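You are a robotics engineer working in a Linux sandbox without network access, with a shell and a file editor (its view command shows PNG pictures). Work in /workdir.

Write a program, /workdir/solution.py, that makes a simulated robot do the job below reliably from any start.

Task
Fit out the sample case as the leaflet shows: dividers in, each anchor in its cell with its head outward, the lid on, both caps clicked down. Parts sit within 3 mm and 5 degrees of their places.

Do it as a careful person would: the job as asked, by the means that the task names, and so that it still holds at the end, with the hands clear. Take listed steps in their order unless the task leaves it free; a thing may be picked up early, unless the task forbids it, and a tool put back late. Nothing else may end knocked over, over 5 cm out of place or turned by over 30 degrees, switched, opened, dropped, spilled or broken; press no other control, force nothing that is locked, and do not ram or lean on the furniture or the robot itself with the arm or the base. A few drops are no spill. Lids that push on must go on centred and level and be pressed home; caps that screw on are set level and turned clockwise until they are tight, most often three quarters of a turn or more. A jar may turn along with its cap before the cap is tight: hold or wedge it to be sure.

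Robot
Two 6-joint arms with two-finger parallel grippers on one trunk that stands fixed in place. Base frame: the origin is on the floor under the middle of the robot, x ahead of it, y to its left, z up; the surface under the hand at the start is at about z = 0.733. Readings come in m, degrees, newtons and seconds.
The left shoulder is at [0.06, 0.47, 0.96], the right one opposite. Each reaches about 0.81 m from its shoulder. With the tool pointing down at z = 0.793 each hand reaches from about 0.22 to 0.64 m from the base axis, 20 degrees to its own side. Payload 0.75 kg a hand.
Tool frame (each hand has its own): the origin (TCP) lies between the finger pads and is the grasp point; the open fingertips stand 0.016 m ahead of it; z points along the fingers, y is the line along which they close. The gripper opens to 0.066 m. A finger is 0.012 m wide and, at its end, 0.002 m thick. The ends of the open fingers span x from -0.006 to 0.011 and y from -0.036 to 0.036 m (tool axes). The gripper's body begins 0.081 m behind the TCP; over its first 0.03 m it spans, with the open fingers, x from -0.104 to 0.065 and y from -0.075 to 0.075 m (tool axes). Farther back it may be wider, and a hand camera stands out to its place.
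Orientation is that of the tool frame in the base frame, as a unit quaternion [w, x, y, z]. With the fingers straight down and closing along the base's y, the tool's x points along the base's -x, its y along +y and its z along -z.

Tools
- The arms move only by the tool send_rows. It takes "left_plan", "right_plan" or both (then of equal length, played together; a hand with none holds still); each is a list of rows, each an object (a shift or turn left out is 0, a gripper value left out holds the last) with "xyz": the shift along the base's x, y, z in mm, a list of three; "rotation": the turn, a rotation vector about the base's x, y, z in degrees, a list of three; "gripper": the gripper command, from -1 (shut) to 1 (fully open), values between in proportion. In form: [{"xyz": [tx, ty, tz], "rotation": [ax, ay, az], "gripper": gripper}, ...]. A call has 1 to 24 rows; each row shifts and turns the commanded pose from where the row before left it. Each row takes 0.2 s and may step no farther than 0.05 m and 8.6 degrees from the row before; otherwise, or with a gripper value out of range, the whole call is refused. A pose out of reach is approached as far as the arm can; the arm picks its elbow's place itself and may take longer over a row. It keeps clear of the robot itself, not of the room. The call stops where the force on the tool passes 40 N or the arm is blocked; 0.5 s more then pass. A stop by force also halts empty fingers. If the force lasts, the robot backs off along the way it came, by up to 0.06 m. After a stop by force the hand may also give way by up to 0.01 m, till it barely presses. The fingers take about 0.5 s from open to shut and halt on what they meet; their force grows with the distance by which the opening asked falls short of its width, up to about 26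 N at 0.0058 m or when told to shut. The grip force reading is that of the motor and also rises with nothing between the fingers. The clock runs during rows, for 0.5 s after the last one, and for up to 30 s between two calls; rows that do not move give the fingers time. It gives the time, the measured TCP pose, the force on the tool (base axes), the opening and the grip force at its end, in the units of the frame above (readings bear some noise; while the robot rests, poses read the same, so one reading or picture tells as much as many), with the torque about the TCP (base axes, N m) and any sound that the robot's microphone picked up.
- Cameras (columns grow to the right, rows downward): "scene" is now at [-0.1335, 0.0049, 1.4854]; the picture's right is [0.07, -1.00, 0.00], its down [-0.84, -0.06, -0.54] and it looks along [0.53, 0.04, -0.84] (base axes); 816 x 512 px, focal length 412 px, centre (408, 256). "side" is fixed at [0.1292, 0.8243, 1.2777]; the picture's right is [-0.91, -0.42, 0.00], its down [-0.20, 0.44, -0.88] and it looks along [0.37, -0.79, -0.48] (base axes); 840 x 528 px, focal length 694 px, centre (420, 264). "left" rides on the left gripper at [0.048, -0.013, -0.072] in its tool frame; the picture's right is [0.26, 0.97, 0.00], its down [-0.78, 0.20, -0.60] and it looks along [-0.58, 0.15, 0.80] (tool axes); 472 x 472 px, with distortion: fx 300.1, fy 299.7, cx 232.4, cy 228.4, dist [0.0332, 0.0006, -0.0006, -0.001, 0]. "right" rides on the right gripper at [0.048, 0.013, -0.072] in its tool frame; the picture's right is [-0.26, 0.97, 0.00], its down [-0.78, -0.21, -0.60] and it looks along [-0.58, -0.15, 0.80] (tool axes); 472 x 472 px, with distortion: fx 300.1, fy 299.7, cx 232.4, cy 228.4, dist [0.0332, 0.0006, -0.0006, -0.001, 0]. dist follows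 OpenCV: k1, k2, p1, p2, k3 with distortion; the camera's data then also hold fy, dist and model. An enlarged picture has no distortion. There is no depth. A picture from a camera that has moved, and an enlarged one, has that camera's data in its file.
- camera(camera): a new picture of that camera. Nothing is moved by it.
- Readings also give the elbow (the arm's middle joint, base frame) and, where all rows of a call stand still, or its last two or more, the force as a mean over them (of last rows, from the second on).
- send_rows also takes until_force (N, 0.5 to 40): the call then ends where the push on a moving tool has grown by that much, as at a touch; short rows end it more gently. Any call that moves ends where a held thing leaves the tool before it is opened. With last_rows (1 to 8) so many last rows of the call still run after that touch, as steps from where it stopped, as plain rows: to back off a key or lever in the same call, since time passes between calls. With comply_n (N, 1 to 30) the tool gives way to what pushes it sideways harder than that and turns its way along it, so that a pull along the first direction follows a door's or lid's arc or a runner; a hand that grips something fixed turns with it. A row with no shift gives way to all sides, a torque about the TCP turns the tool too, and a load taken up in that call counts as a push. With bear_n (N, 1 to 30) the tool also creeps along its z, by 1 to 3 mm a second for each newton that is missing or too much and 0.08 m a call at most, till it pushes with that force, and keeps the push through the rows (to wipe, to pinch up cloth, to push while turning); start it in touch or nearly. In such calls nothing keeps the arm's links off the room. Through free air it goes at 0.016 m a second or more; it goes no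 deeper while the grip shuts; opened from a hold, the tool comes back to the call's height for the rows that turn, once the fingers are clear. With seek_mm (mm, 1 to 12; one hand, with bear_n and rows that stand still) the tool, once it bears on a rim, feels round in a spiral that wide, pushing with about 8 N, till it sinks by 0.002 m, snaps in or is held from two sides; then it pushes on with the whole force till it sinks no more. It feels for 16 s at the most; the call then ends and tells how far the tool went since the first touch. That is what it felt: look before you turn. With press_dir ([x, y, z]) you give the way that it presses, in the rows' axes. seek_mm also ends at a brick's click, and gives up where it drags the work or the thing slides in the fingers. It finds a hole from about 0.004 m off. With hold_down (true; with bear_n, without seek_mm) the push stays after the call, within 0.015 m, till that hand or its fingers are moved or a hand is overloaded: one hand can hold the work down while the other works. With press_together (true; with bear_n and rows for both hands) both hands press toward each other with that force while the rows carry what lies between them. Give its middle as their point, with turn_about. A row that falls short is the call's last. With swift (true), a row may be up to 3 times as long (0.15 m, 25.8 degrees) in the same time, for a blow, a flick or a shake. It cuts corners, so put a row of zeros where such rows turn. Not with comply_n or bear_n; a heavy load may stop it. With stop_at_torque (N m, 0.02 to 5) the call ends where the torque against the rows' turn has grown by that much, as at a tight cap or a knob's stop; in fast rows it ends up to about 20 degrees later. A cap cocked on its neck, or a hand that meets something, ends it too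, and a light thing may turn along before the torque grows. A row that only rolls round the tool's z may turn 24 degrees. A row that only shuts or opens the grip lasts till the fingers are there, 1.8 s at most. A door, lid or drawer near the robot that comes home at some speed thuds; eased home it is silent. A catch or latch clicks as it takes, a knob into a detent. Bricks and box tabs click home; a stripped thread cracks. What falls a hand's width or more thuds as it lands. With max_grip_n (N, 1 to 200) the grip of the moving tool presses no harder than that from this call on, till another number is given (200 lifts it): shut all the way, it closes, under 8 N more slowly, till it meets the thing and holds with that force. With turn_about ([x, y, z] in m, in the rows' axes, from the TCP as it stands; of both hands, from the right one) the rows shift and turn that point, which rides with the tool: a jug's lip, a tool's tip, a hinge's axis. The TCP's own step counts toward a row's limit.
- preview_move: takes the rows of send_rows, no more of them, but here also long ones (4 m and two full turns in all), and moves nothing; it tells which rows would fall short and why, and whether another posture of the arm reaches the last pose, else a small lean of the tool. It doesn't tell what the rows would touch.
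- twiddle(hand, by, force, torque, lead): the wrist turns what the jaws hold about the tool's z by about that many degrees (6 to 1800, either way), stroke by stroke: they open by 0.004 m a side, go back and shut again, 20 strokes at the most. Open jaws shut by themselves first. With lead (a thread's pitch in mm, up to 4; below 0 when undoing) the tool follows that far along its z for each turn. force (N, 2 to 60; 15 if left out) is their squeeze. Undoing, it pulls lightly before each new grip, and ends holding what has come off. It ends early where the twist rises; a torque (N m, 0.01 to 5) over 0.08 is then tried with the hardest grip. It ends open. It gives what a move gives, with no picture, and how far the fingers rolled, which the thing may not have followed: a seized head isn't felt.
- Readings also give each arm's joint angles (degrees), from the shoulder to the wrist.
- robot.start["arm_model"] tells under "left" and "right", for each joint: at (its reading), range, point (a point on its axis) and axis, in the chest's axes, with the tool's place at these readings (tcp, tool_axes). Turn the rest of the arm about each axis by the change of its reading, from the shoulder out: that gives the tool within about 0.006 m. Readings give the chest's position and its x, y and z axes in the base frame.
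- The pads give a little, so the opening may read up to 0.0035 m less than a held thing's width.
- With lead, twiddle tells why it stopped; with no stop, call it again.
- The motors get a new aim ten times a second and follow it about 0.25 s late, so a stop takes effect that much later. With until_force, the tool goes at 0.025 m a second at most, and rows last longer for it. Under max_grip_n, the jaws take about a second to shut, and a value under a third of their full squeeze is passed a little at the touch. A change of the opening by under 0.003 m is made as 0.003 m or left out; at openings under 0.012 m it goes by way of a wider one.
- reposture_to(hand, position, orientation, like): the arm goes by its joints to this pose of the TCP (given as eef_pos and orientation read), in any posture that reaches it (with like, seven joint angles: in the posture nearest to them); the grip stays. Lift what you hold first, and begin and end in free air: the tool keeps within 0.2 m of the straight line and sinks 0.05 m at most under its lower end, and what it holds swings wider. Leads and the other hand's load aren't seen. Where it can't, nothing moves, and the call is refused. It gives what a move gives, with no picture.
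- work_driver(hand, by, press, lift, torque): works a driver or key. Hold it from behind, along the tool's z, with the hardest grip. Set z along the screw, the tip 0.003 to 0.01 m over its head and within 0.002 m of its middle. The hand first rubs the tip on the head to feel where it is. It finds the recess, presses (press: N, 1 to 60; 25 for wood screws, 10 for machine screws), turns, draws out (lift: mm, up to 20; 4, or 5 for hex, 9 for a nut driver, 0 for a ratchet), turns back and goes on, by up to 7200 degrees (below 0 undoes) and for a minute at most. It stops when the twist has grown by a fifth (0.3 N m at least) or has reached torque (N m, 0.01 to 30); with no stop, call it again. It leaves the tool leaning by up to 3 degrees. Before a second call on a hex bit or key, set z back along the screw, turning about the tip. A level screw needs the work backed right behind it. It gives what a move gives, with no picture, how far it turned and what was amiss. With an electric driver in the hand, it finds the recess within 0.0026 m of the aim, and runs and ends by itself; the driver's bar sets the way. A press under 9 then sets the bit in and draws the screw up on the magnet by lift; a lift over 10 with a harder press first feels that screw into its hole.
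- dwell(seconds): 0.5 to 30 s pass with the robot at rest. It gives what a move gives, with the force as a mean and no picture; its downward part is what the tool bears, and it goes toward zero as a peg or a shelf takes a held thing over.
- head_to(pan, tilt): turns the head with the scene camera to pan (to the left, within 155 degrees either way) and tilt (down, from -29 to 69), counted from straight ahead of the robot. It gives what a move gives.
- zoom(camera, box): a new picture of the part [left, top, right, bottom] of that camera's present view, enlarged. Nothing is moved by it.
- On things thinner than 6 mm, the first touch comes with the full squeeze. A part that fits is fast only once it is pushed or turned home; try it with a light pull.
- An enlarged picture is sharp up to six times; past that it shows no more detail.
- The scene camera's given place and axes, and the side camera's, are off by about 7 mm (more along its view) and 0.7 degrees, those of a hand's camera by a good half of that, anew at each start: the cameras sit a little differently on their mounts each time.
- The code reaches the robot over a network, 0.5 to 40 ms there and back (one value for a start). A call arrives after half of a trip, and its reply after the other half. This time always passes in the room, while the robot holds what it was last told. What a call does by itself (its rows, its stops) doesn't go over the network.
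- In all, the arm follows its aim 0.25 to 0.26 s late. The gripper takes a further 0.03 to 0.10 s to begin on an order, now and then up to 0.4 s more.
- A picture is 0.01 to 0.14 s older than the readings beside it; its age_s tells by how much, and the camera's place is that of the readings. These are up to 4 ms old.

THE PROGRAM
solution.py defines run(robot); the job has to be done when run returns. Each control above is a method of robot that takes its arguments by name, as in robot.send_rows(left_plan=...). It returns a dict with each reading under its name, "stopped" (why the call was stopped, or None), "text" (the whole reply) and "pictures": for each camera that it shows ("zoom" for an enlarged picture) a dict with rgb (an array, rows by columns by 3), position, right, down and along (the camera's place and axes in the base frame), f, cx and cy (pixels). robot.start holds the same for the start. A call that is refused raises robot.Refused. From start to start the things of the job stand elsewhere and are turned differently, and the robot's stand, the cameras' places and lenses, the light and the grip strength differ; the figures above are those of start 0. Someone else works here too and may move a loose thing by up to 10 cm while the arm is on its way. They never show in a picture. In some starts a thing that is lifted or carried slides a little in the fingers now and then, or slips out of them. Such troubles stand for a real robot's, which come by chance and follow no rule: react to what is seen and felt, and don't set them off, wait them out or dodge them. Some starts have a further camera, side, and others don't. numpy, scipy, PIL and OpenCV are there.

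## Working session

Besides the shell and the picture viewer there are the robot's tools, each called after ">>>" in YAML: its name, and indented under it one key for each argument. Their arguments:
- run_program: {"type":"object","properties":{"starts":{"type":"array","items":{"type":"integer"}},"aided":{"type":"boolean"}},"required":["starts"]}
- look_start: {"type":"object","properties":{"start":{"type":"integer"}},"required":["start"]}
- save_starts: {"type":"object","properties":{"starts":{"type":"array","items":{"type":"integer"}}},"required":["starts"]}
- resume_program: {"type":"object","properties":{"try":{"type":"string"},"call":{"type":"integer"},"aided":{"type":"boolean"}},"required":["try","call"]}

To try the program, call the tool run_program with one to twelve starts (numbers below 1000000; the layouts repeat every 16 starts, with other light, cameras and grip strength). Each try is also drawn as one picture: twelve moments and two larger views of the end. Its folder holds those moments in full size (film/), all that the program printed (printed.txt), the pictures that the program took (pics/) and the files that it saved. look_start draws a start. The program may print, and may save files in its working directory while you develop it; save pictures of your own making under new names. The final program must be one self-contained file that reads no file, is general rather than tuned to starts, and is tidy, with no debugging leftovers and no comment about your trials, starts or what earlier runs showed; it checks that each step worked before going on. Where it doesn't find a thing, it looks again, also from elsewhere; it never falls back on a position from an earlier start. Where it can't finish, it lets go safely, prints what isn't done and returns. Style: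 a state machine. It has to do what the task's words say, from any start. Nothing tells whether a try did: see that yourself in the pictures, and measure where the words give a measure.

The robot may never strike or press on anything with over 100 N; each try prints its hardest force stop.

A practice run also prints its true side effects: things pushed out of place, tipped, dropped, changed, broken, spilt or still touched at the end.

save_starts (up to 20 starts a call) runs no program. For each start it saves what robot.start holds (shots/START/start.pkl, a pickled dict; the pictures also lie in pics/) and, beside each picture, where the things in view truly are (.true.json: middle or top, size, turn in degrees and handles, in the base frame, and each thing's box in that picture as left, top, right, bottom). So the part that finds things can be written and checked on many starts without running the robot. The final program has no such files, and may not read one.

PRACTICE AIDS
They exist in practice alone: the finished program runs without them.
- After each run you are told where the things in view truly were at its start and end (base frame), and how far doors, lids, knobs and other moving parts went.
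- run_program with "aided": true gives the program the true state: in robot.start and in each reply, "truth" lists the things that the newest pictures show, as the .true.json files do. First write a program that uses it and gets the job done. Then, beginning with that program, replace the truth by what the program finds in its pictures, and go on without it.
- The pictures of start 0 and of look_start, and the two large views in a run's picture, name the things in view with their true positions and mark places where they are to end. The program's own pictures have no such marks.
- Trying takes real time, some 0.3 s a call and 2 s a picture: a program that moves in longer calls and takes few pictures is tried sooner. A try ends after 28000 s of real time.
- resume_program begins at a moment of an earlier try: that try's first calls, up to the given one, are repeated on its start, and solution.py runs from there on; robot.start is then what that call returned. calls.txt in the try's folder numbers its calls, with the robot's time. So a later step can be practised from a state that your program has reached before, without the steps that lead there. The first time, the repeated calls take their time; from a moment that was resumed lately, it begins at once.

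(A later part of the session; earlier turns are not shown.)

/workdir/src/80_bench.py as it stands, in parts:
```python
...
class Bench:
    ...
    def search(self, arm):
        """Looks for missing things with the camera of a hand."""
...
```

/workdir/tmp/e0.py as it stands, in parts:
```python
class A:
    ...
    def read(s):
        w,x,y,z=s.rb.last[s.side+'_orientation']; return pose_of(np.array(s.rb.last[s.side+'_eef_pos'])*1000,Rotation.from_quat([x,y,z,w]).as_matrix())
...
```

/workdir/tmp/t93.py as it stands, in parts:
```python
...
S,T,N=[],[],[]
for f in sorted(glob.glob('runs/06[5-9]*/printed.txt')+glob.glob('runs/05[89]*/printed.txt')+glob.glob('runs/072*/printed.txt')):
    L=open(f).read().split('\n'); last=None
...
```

```bash
cd /workdir && sed -n '/^class Anchor/,/^class Lid/p' src/70_parts.py; sed -n '/def touch_plan/,/^    def [a-z_]*(/p' src/85_plans.py; ls tmp/*.py | tr '\n' ' '; cat build.sh; cat tmp/common.py
```

```text
class Anchor(Part):
    height, turns, proof = 10, 24, 0.6
    entry, slack, slips = RIM - FLOOR, 3.2, slips_by([0], 24)
    drop = 11.0  # any deeper in a cell, upright fingers have no room to open
    perches = [spread(y=y, z=z, ry=k * z) for y in (-4, 4) for z, k in ((0, 0), (10, -1), (10, 1))]

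    # The rolls, in degrees, in which it is sought. It is set aside with the first and seated with the last:
    # a hook that lies flat would roll away at the least jolt, so it gets its heavy side turned down.
    ROLLS = {"eye": (0, -60, 60, 0), "hook": (-55, 0, -180, -125, -90)}

    FLAT = 30  # the roll from one flat of the washer's rim, on which it can rest, to the next
    HEAD = box(range(24, 49), range(-13, 14), [0])  # the points at which the kinds differ

    def __init__(self, metal, head):
        super().__init__(f"{METAL_NAME[metal]} {head} anchor", anchor_shape(metal, head))
        self.metal, self.pattern = metal, [((metal,), [patch(46, 4.5)])]
        self.round, self.lopsided, rolls = head not in self.ROLLS, head == "hook", self.ROLLS.get(head, [0])
        self.play, self.twist = spread(0.5, 0.5, rx=0 if self.round else 1, rz=0.5), spread(rx=4 * self.lopsided)
        self.strays = SLIDES + [spread(y=y, rx=0 if self.round else -5 * y) for y in (-5, 5)]
        self.washer = WASHER_AT[head]
        self.waist = min(0, self.washer - 21)  # where it is best taken
        self.lies = [side @ lying_anchor(head, roll)
                     for roll in dict.fromkeys(rolls) for side in (np.eye(4), HALF_TURN)]
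        outward = turn(z=np.pi * (CELL_X[metal] < 0))
        self.seats = [shift(CELL_X[metal], CELL_Y[head], FLOOR) @ outward @ lying_anchor(head, rolls[-1])]

    def sits_in(self, seat):
        return self.in_case() and np.all(np.abs(self.miss(seat)) < [9, 13, 5])

    def off_centre(self):
        """How far it lies from the middle of its cell: toward its head, and across the case."""
        return self.miss(self.seats[0]).mean(axis=0)[:2] * [np.sign(CELL_X[self.metal]), 1]

    def stance(self):
        return self.world() @ turn(x=-roll_of(self.world()))

    def to_roll(self, target):
        """By how many degrees it is to be rolled on its way to a target, so that it lands there without rolling."""
        angle = 0 if self.round else wrap(roll_of(target) - roll_of(self.world())) / DEG
        return angle if self.lopsided else self.FLAT * round(angle / self.FLAT)

    def tilt_at(self, target, hand):
        """How far a hand that grips it in that pose will be tilted about its axis when it is at a target."""
        grasp = inverse(self.world()) @ hand
        return wrap(roll_of(target) - np.arctan2(-grasp[1, 2], -grasp[2, 2]))

    def suits(self, hand, leeway=0):
        return not self.lopsided or abs(self.tilt_at(self.seats[0], hand)) < (9 + leeway) * DEG

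    def grasps(self, final):
        """The hand may be tilted about the anchor's axis: to get at it, or to roll it on the way.

        A hook is best taken so that the fingers don't hide its bow from the hand's camera.
        """
        to_roll = self.to_roll((self.seats if final else self.lies)[0])
        if not final:
            tilts = (-45, *range(-40, 41, 10), 45) if self.round else range(-45, 46, 5)
            ways = (0, -20, self.washer - 16 - self.waist), range(-54, 37, 6), tilts
        elif self.round:
            ways = [0], CELL_LEANS, (0, -self.FLAT, self.FLAT)
        else:
            ways = [0], CELL_LEANS, [np.clip(-to_roll, -37, 37)] if abs(to_roll) < 41 else []
        return [Grasp(turn(x=tilt * DEG) @ pinch((self.waist + x, 0, 0), yaw, lean, 3.5 - abs(tilt) / 30),
                      2 * SLEEVE_RADIUS, 30 - abs(tilt) / 4,
                      abs(lean) / 100 + max(abs(tilt), abs(tilt + to_roll)) / 30 + abs(x) / 60
                      + self.lopsided * yaw / 500)
                for yaw, x, lean, tilt in itertools.product((0, 180), *ways)]

    @staticmethod
    def touches(x, gap):
        """The ways to set the fingertips, that far apart, astride its sleeve."""
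        height = np.sqrt(SLEEVE_RADIUS ** 2 - gap ** 2 / 4)
        return [Grasp(pinch((x, 0, height + 5 * np.sin(abs(lean) * DEG)), yaw, lean, 0), 0, gap, abs(lean) / 40)
                for yaw in (0, 180) for lean in CELL_LEANS]

    def hand_for(self, target, hand, final):
        """The anchor is rolled on from its target as far as it takes to spare the hand a needless or a great tilt.

        A round one has to come down on a flat. A hook will roll back by itself, so it is shifted as well.
        """
        tilt, limit = self.tilt_at(target, hand), 0 if final or self.round else 30 * DEG
        roll = np.clip(tilt, -limit, limit) - tilt
        if self.round and not final:
            roll = self.FLAT * DEG * round(roll / DEG / self.FLAT)
        way = np.cross(target[:3, 0], UP) * np.clip(roll * self.lies[0][2, 3], -2, 2) * self.lopsided
        return shift(*way) @ target @ turn(x=roll) @ inverse(self.world()) @ hand


class Lid(Part):
    def touch_plan(self, part, touches):
        """The best of the ways to put the fingertips on a part that is in its seat."""
        for _, arm, grasp in self.picks(part, touches):
            return Plan(arm, part, grasp, next(filter(part.sits_in, part.seats)), True)
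        raise Setback(f"no hand reaches the {part.name}")

    def viewpoint(self):
tmp/an1.py tmp/an2.py tmp/common.py tmp/e.py tmp/e0.py tmp/e1.py tmp/e2.py tmp/e3.py tmp/e30.py tmp/e31.py tmp/e32.py tmp/e33.py tmp/e4.py tmp/e5.py tmp/e6.py tmp/final_v1.py tmp/final_v2.py tmp/h1.py tmp/m1.py tmp/m2.py tmp/m3.py tmp/m4.py tmp/m5.py tmp/q.py tmp/quiet.py tmp/res.py tmp/t1.py tmp/t10.py tmp/t100.py tmp/t101.py tmp/t102.py tmp/t103.py tmp/t11.py tmp/t12.py tmp/t120.py tmp/t121.py tmp/t13.py tmp/t14.py tmp/t15.py tmp/t16.py tmp/t17.py tmp/t18.py tmp/t19.py tmp/t2.py tmp/t20.py tmp/t20b.py tmp/t21.py tmp/t22.py tmp/t23.py tmp/t24.py tmp/t25.py tmp/t26.py tmp/t27.py tmp/t28.py tmp/t29.py tmp/t3.py tmp/t30.py tmp/t31.py tmp/t32.py tmp/t33.py tmp/t34.py tmp/t35.py tmp/t36.py tmp/t37.py tmp/t38.py tmp/t39.py tmp/t4.py tmp/t40.py tmp/t41.py tmp/t42.py tmp/t43.py tmp/t44.py tmp/t45.py tmp/t46.py tmp/t47.py tmp/t48.py tmp/t49.py tmp/t5.py tmp/t50.py tmp/t51.py tmp/t52.py tmp/t53.py tmp/t54.py tmp/t55.py tmp/t56.py tmp/t57.py tmp/t58.py tmp/t59.py tmp/t6.py tmp/t60.py tmp/t61.py tmp/t62.py tmp/t63.py tmp/t64.py tmp/t65.py tmp/t66.py tmp/t67.py tmp/t68.py tmp/t69.py tmp/t7.py tmp/t70.py tmp/t71.py tmp/t72.py tmp/t73.py tmp/t74.py tmp/t75.py tmp/t76.py tmp/t77.py tmp/t78.py tmp/t79.py tmp/t8.py tmp/t80.py tmp/t81.py tmp/t82.py tmp/t83.py tmp/t84.py tmp/t85.py tmp/t86.py tmp/t87.py tmp/t88.py tmp/t89.py tmp/t9.py tmp/t90.py tmp/t91.py tmp/t92.py tmp/t93.py tmp/t94.py tmp/t95.py tmp/t96.py tmp/t97.py tmp/t98.py tmp/t99.py tmp/unused.py tmp/v1.py tmp/x1.py tmp/x2.py tmp/x3.py tmp/x4.py tmp/x9.py tmp/xs.py #!/bin/bash
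cd /workdir; cat src/[0-9]*.py > core.py
if [ "$1" = dev ]; then shift; cat core.py dev.py "$@" > solution.py; elif [ "$1" = final ]; then cp core.py solution.py; fi

def _look(s,f,arm,part=None):
    say('look',arm.side[0],part.name if part else '',*['%.2f'%v for v in [f.share(p,c) for p in (None,part) for c in (arm.camera,s.camera,s.arms[arm is s.arms[0]].camera)]],'dh',(difference(arm.hand.pose,s._h)/U).round(1),*(('grip',(difference(arm.grip.pose,PINCH)/U).round(1)) if arm.held else ())); overlay(f,'')
hook(Bench,'look',after=_look,before=lambda s,arm,part=None:setattr(s,'_h',arm.hand.pose))
if "QUIET" not in globals(): hook(Arm,"go",after=lambda s,r,*g,**k:say('  go',g[-1][:3,3].round(0),'miss',(difference(s.hand.pose,g[-1])/U).round(1)))
hook(Arm,'set_gap',after=lambda s,r,g:say('  gap',round(g,1),'->',round(s.gap,1),s.drive.reading('finger_force')))
if "QUIET" not in globals(): hook(Arm,"press",after=lambda s,r,g,t:say("  pressed",g,t[:3,3],s.hand.pose[:3,3]))
hook(Worker,'sink',after=lambda s,r,p,*h:say('  sink',h,s.miss(p).round(1).ravel()))
def true_of(part):
    if not RB.truth: return
    C=tpose(RB.truth['wooden sample case']); C[2,3]=RB.truth['wooden sample case']['foot_top_z'][0]*1000
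    T=RB.whites if 'long' in part.name else [RB.truth.get({'cross divider':'red cross divider'}.get(part.name,part.name))]
    if T[0] is None: return
    me=apply(inverse(B.case.world()),part.middle()); L=min((inverse(C)@tpose(t) for t in T),key=lambda L:norm(L[:3,3]-me))
    return min(((L[:3,3]-apply(s,(part.shape.low+part.shape.high)/2)).round(1) for s in part.seats),key=norm)
def seen_of(p): return min((p.miss(s) for s in p.seats),key=norm).round(1).ravel() if p.parent is B.case and p.found else None
hook(Worker,'seat',after=lambda s,r,p:say('SEATED',p.part.name,seen_of(p.part),'true',true_of(p.part),'roll %.0f'%(roll_of(p.part.world())/DEG)),before=lambda s,p:say('SEAT',p.part.name,p.arm.side,(np.arcsin(p.part.hand_at(p.grasp)[2,:2])/DEG).round(),'roll %.0f'%(roll_of(p.part.world())/DEG)))
hook(Worker,'set_aside',before=lambda s,p:say('ASIDE',p.part.name,p.arm.side,p.part.middle().round(),(np.arcsin(p.part.hand_at(p.grasp)[2,:2])/DEG).round(),p.target[:3,3].round(),'roll %.0f'%(roll_of(p.part.world())/DEG)),after=lambda s,r,p:say('LAID',p.part.name,(difference(inverse(p.target)@p.part.world(),np.eye(4))/U).round(1)))
hook(Worker,'slide_case',before=lambda s,p:say('SLIDE',p.arm.side,p.grasp.pose[:3,3].round(),len(p.target),[(*t[:2,3].round().tolist(),round(yaw_of(t)/DEG)) for t in (p.target[0],p.target[-1])]))
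for _n in ('roll_to_centre','push_outward'): hook(Worker,_n,before=lambda s,p:setattr(s,'_o',(p.part.off_centre().round(1),true_of(p.part))),after=lambda s,r,p:say('ROLLED',p.part.name,p.arm.side,p.grasp.gap,*s._o,'->',Anchor.off_centre(p.part).round(1),true_of(p.part)))
hook(Worker,'click_down',after=lambda s,r,p:say('CLICKED',p.part.name,p.arm.side,r,seen_of(p.part)))
hook(Bench,'survey',before=lambda s:snap(s,'survey'),after=lambda s,r:say('SURVEY missing',[p.name for p in s.parts if not p.known()],'case',s.case.pose[:2,3].round(),round(yaw_of(s.case.pose)/DEG),s.label_seen,RB.truth.get('wooden sample case',{}).get('yaw')))
def _insp(s,r,**k):
    A=[a for a in s.anchors if a.seated()]
    if A: say('INSPECT x',np.array([a.off_centre()[0] for a in A]).round(1),'y',np.array([a.off_centre()[1] for a in A]).round(1),'not seated',[p.name for p in s.kit if not p.seated()][:4],*[seen_of(p) for p in s.kit[-3:] if p.parent is s.case])
    if A and RB.truth: say('   TRUE x',np.array([true_of(a)[0] for a in A]),'y',np.array([true_of(a)[1] for a in A]))
hook(Bench,'inspect',before=lambda s,**k:snap(s,'inspect'),after=_insp)
hook(Bench,'search',before=lambda s,a:snap(s,'search',a.side),after=lambda s,r,a:say('SEARCH',a.side,'missing',[p.name for p in s.parts if not p.known()]))
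def _init(s,r,rb):
    global B,P,W,J
    J,B,P,W=s,s.bench,s.planner,s.worker
hook(Job,'__init__',after=_init)
hook(Job,'run',after=lambda s,r:say('RESULT undone',[p.name for p in s.undone()]))
```

```bash
cd /workdir && grep -H "ROLLED" runs/0[5-7]*/printed.txt | grep -E "(left|right) 8 " | sed 's#runs/##; s#/printed.txt##' | cut -c1-190; echo; grep -c "" runs/076_start363/calls.txt; head -5 runs/076_start363/calls.txt | cut -c1-200
```

```text
052_start153:  95 1758 ROLLED silver stud anchor right 8 [-1.7 -1.1] [-2.3  0.2 -0.1] -> [-1.1 -1.8] [-1.4 -0.9 -0.1]
053_start148: 914 1313 ROLLED gold stud anchor right 8 [-1.9  1.6] [ 2.5  2.  -0.1] -> [-0.8  0.3] [ 0.5  1.  -0.1]
053_start162:1072 1446 ROLLED gold stud anchor right 8 [-2.3 -1.9] [ 1.8 -0.9 -0.1] -> [ 0.3 -0.3] [-0.3  0.  -0.1]
053_start168:1034 1416 ROLLED gold stud anchor left 8 [-1.9  1.2] [ 2.1  1.1 -0.1] -> [-0.6  0.2] [ 0.1  0.  -0.1]
053_start170: 922 1272 ROLLED gold dome anchor left 8 [-2.   1.5] [1.5 0.8 0.8] -> [-0.5  1.1] [0.5 0.9 0.8]
057_start167:1157 1564 ROLLED silver countersunk anchor left 8 [-2.4  0.1] [2.5 0.7 0.4] -> [-8.9  0.6] [2.5 0.7 0.4]
057_start173:1302 1948 ROLLED gold eye anchor left 8 [-4.5 -0.1] [ 3.3 -0.1 -0.1] -> [ 0.2 -2.2] [-0.7 -2.  -0.1]
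057_start173:1337 1999 ROLLED gold dome anchor left 8 [-2.3  0.7] [ 2.5  0.9 -0.2] -> [-0.1  0.7] [ 0.5  1.  -0.2]
057_start173:1361 2039 ROLLED gold countersunk anchor left 8 [-2.4  1.2] [2.3 0.9 0.4] -> [0.2 0.8] [-0.7  1.  -0.6]
057_start175:1264 1811 ROLLED gold dome anchor left 8 [-2.1 -1.7] [ 2.3 -1.9  0.8] -> [-1.6 -2.5] [ 1.9 -2.8 -0.2]
057_start176:1004 1329 ROLLED gold dome anchor left 8 [-1.8 -1.1] [ 2.5 -0.9  0.8] -> [-0.9 -2.2] [ 1.6 -2.9  0.8]
057_start179:1054 1356 ROLLED gold hook anchor left 8 [-1.8  1.4] [2.  1.  0.7] -> [-1.9  1.6] [2.  1.  0.7]
057_start179:1108 1435 ROLLED gold dome anchor left 8 [-2.4 -0.5] [2.5 0.  0.8] -> [-1.8  1.1] [ 2.5  0.  -0.2]
057_start179:1218 1606 ROLLED gold hook anchor left 8 [-2.2  1.7] [2.  0.  0.7] -> [-0.2  1.1] [0.  0.  0.7]
059_start208:1017 1435 ROLLED gold dome anchor left 8 [-2.9  0.5] [3.5 0.2 0.8] -> [ 1.  -0.6] [-0.5 -1.  -0.2]
065_start210:1164 1672 ROLLED gold stud anchor right 8 [-1.8 -1.3] [ 2.5 -1.  -0.1] -> [-0.1 -0.8] [ 0.5 -1.  -0.1]
065_start212:1032 1519 ROLLED silver stud anchor left 8 [-1.6  1.5] [-2.5  1.  -0.1] -> [2.9 4.1] [ 2.5  4.  -0.1]
065_start218:1039 1421 ROLLED gold stud anchor left 8 [-1.8 -1.2] [ 2.5 -1.3 -0.1] -> [0.1 1.2] [-0.4  0.9 -0.1]
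066_start303: 900 1260 ROLLED gold stud anchor right 8 [-1.9  1.4] [1.6 1.  0.9] -> [-0.4  0.4] [ 1.   0.2 -0.1]
066_start307: 941 1308 ROLLED gold dome anchor left 8 [-1.9  0.4] [ 2.5  1.1 -0.2] -> [-0.2  0.4] [ 0.5  1.  -0.2]
068_start312: 868 1209 ROLLED gold dome anchor left 8 [-2.6 -1.3] [ 2.5 -0.9  0.8] -> [-1.1  5.3] [ 0.4  5.  -0.2]
068_start319:1326 1866 ROLLED gold eye anchor left 8 [-1.7  1.3] [0.7 0.8 0.9] -> [ 1.8 -0.3] [-2.4 -1.1 -0.1]
068_start322:1068 1531 ROLLED gold dome anchor right 8 [-2.3 -0.2] [2.  0.5 0.8] -> [1.5 0.1] [-1.9  0.  -0.2]

1264
1 0.1 s zoom
2 0.1 s zoom
3 1.3 s head_to
4 1.3 s zoom
5 5.3 s send_rows
```

```bash
cd /workdir && cat > tmp/st.py <<'E'
import re,glob,numpy as np,collections
np.set_printoptions(precision=2,suppress=True,linewidth=200)
D=collections.defaultdict(list)
for f in glob.glob('runs/06[5-9]_*/printed.txt')+glob.glob('runs/070_*/printed.txt'):
    for l in open(f):
        m=re.search(r'SEATED (\w+) (\w+) anchor \[(.*?)\] true \[(.*?)\]',l)
        if m:
            s=np.array(m[3].split(),float).reshape(-1,3).mean(0); t=np.array(m[4].split(),float); g=1 if m[1]=='silver' else -1
            if abs(t[:2]).max()<8: D[m[1],m[2]].append([s[0]*g,t[0]*g,s[1],t[1]])
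for k in sorted(D):
    a=np.array(D[k]); print(k,len(a),'mean',a.mean(0),'sd',a.std(0),'out>2:',(a[:,1]>2).sum(),'in<-2:',(a[:,1]<-2).sum(),'max',a[:,1].max(), 'seenmax',a[:,0].max())
# first full inspection
E=[]
for f in glob.glob('runs/06[5-9]_*/printed.txt')+glob.glob('runs/070_*/printed.txt'):
    L=open(f).read().split('\n')
    for i,l in enumerate(L):
        m=re.search(r'INSPECT x \[(.*?)\] y \[(.*?)\]',l)
        if m and len(m[1].split())==10:
            n=re.search(r'TRUE x \[(.*?)\] y \[(.*?)\]',L[i+1])
            if n: E.append([np.array(x.split(),float) for x in (m[1],n[1],m[2],n[2])])
            break
E=np.array(E); print(E.shape); print('seen x',np.median(E[:,0],0),E[:,0].std(0)); print('true x',E[:,1].mean(0),E[:,1].std(0)); print('dy',(E[:,3]-E[:,2]).mean(0),(E[:,3]-E[:,2]).std(0))
E
./py tmp/st.py; grep -n "self.anchors =" src/80_bench.py
```

```text
('gold', 'countersunk') 46 mean [0.09 0.08 0.51 0.42] sd [0.43 1.06 0.98 1.06] out>2: 1 in<-2: 0 max 5.5 seenmax 1.0
('gold', 'dome') 47 mean [-0.47 -0.74  0.02 -0.08] sd [0.74 0.81 1.95 1.85] out>2: 0 in<-2: 3 max 0.6 seenmax 0.9
('gold', 'eye') 47 mean [ 0.04  0.62 -0.07 -0.08] sd [0.48 0.7  1.76 1.88] out>2: 1 in<-2: 0 max 2.2 seenmax 0.9
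('gold', 'hook') 46 mean [-0.    0.44  0.98  0.53] sd [0.56 0.64 2.13 2.2 ] out>2: 0 in<-2: 0 max 1.5 seenmax 1.15
('gold', 'stud') 47 mean [-0.33 -0.33 -0.03 -0.28] sd [0.71 0.81 1.97 2.13] out>2: 0 in<-2: 0 max 1.1 seenmax 1.0
('silver', 'countersunk') 45 mean [-0.    0.03  0.21  0.2 ] sd [0.39 0.65 0.7  0.93] out>2: 0 in<-2: 0 max 1.3 seenmax 0.7
('silver', 'dome') 46 mean [-0.1  -0.07 -0.06 -0.16] sd [0.51 0.71 0.86 0.98] out>2: 0 in<-2: 1 max 1.5 seenmax 1.0
('silver', 'eye') 46 mean [-0.14  0.69  0.38  0.26] sd [0.46 0.72 1.64 1.78] out>2: 1 in<-2: 0 max 2.2 seenmax 1.2
('silver', 'hook') 45 mean [-0.12  0.44 -0.7  -0.91] sd [0.4  0.65 2.67 2.7 ] out>2: 0 in<-2: 0 max 1.6 seenmax 0.8
('silver', 'stud') 46 mean [-0.18 -0.08 -0.06 -0.16] sd [0.57 0.84 1.15 1.26] out>2: 0 in<-2: 1 max 1.7 seenmax 1.2
(46, 4, 10)
seen x [ 0.1   0.1  -0.6  -0.35  0.1  -0.2  -0.2  -0.1  -0.2   0.  ] [0.47 0.53 0.74 0.71 0.49 0.42 0.41 0.5  0.59 0.43]
true x [-0.43 -0.33  0.82  0.51 -0.03  0.64  0.42 -0.13 -0.07  0.02] [0.69 0.65 0.77 0.95 0.83 0.75 0.72 0.67 0.81 0.65]
dy [-0.27 -0.24 -0.15 -0.18 -0.12 -0.17 -0.29 -0.21 -0.19 -0.08] [0.49 0.55 0.49 0.59 0.53 0.64 0.65 0.53 0.57 0.61]
17:        self.anchors = [Anchor(metal, head) for metal in CELL_X for head in CELL_Y]
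```

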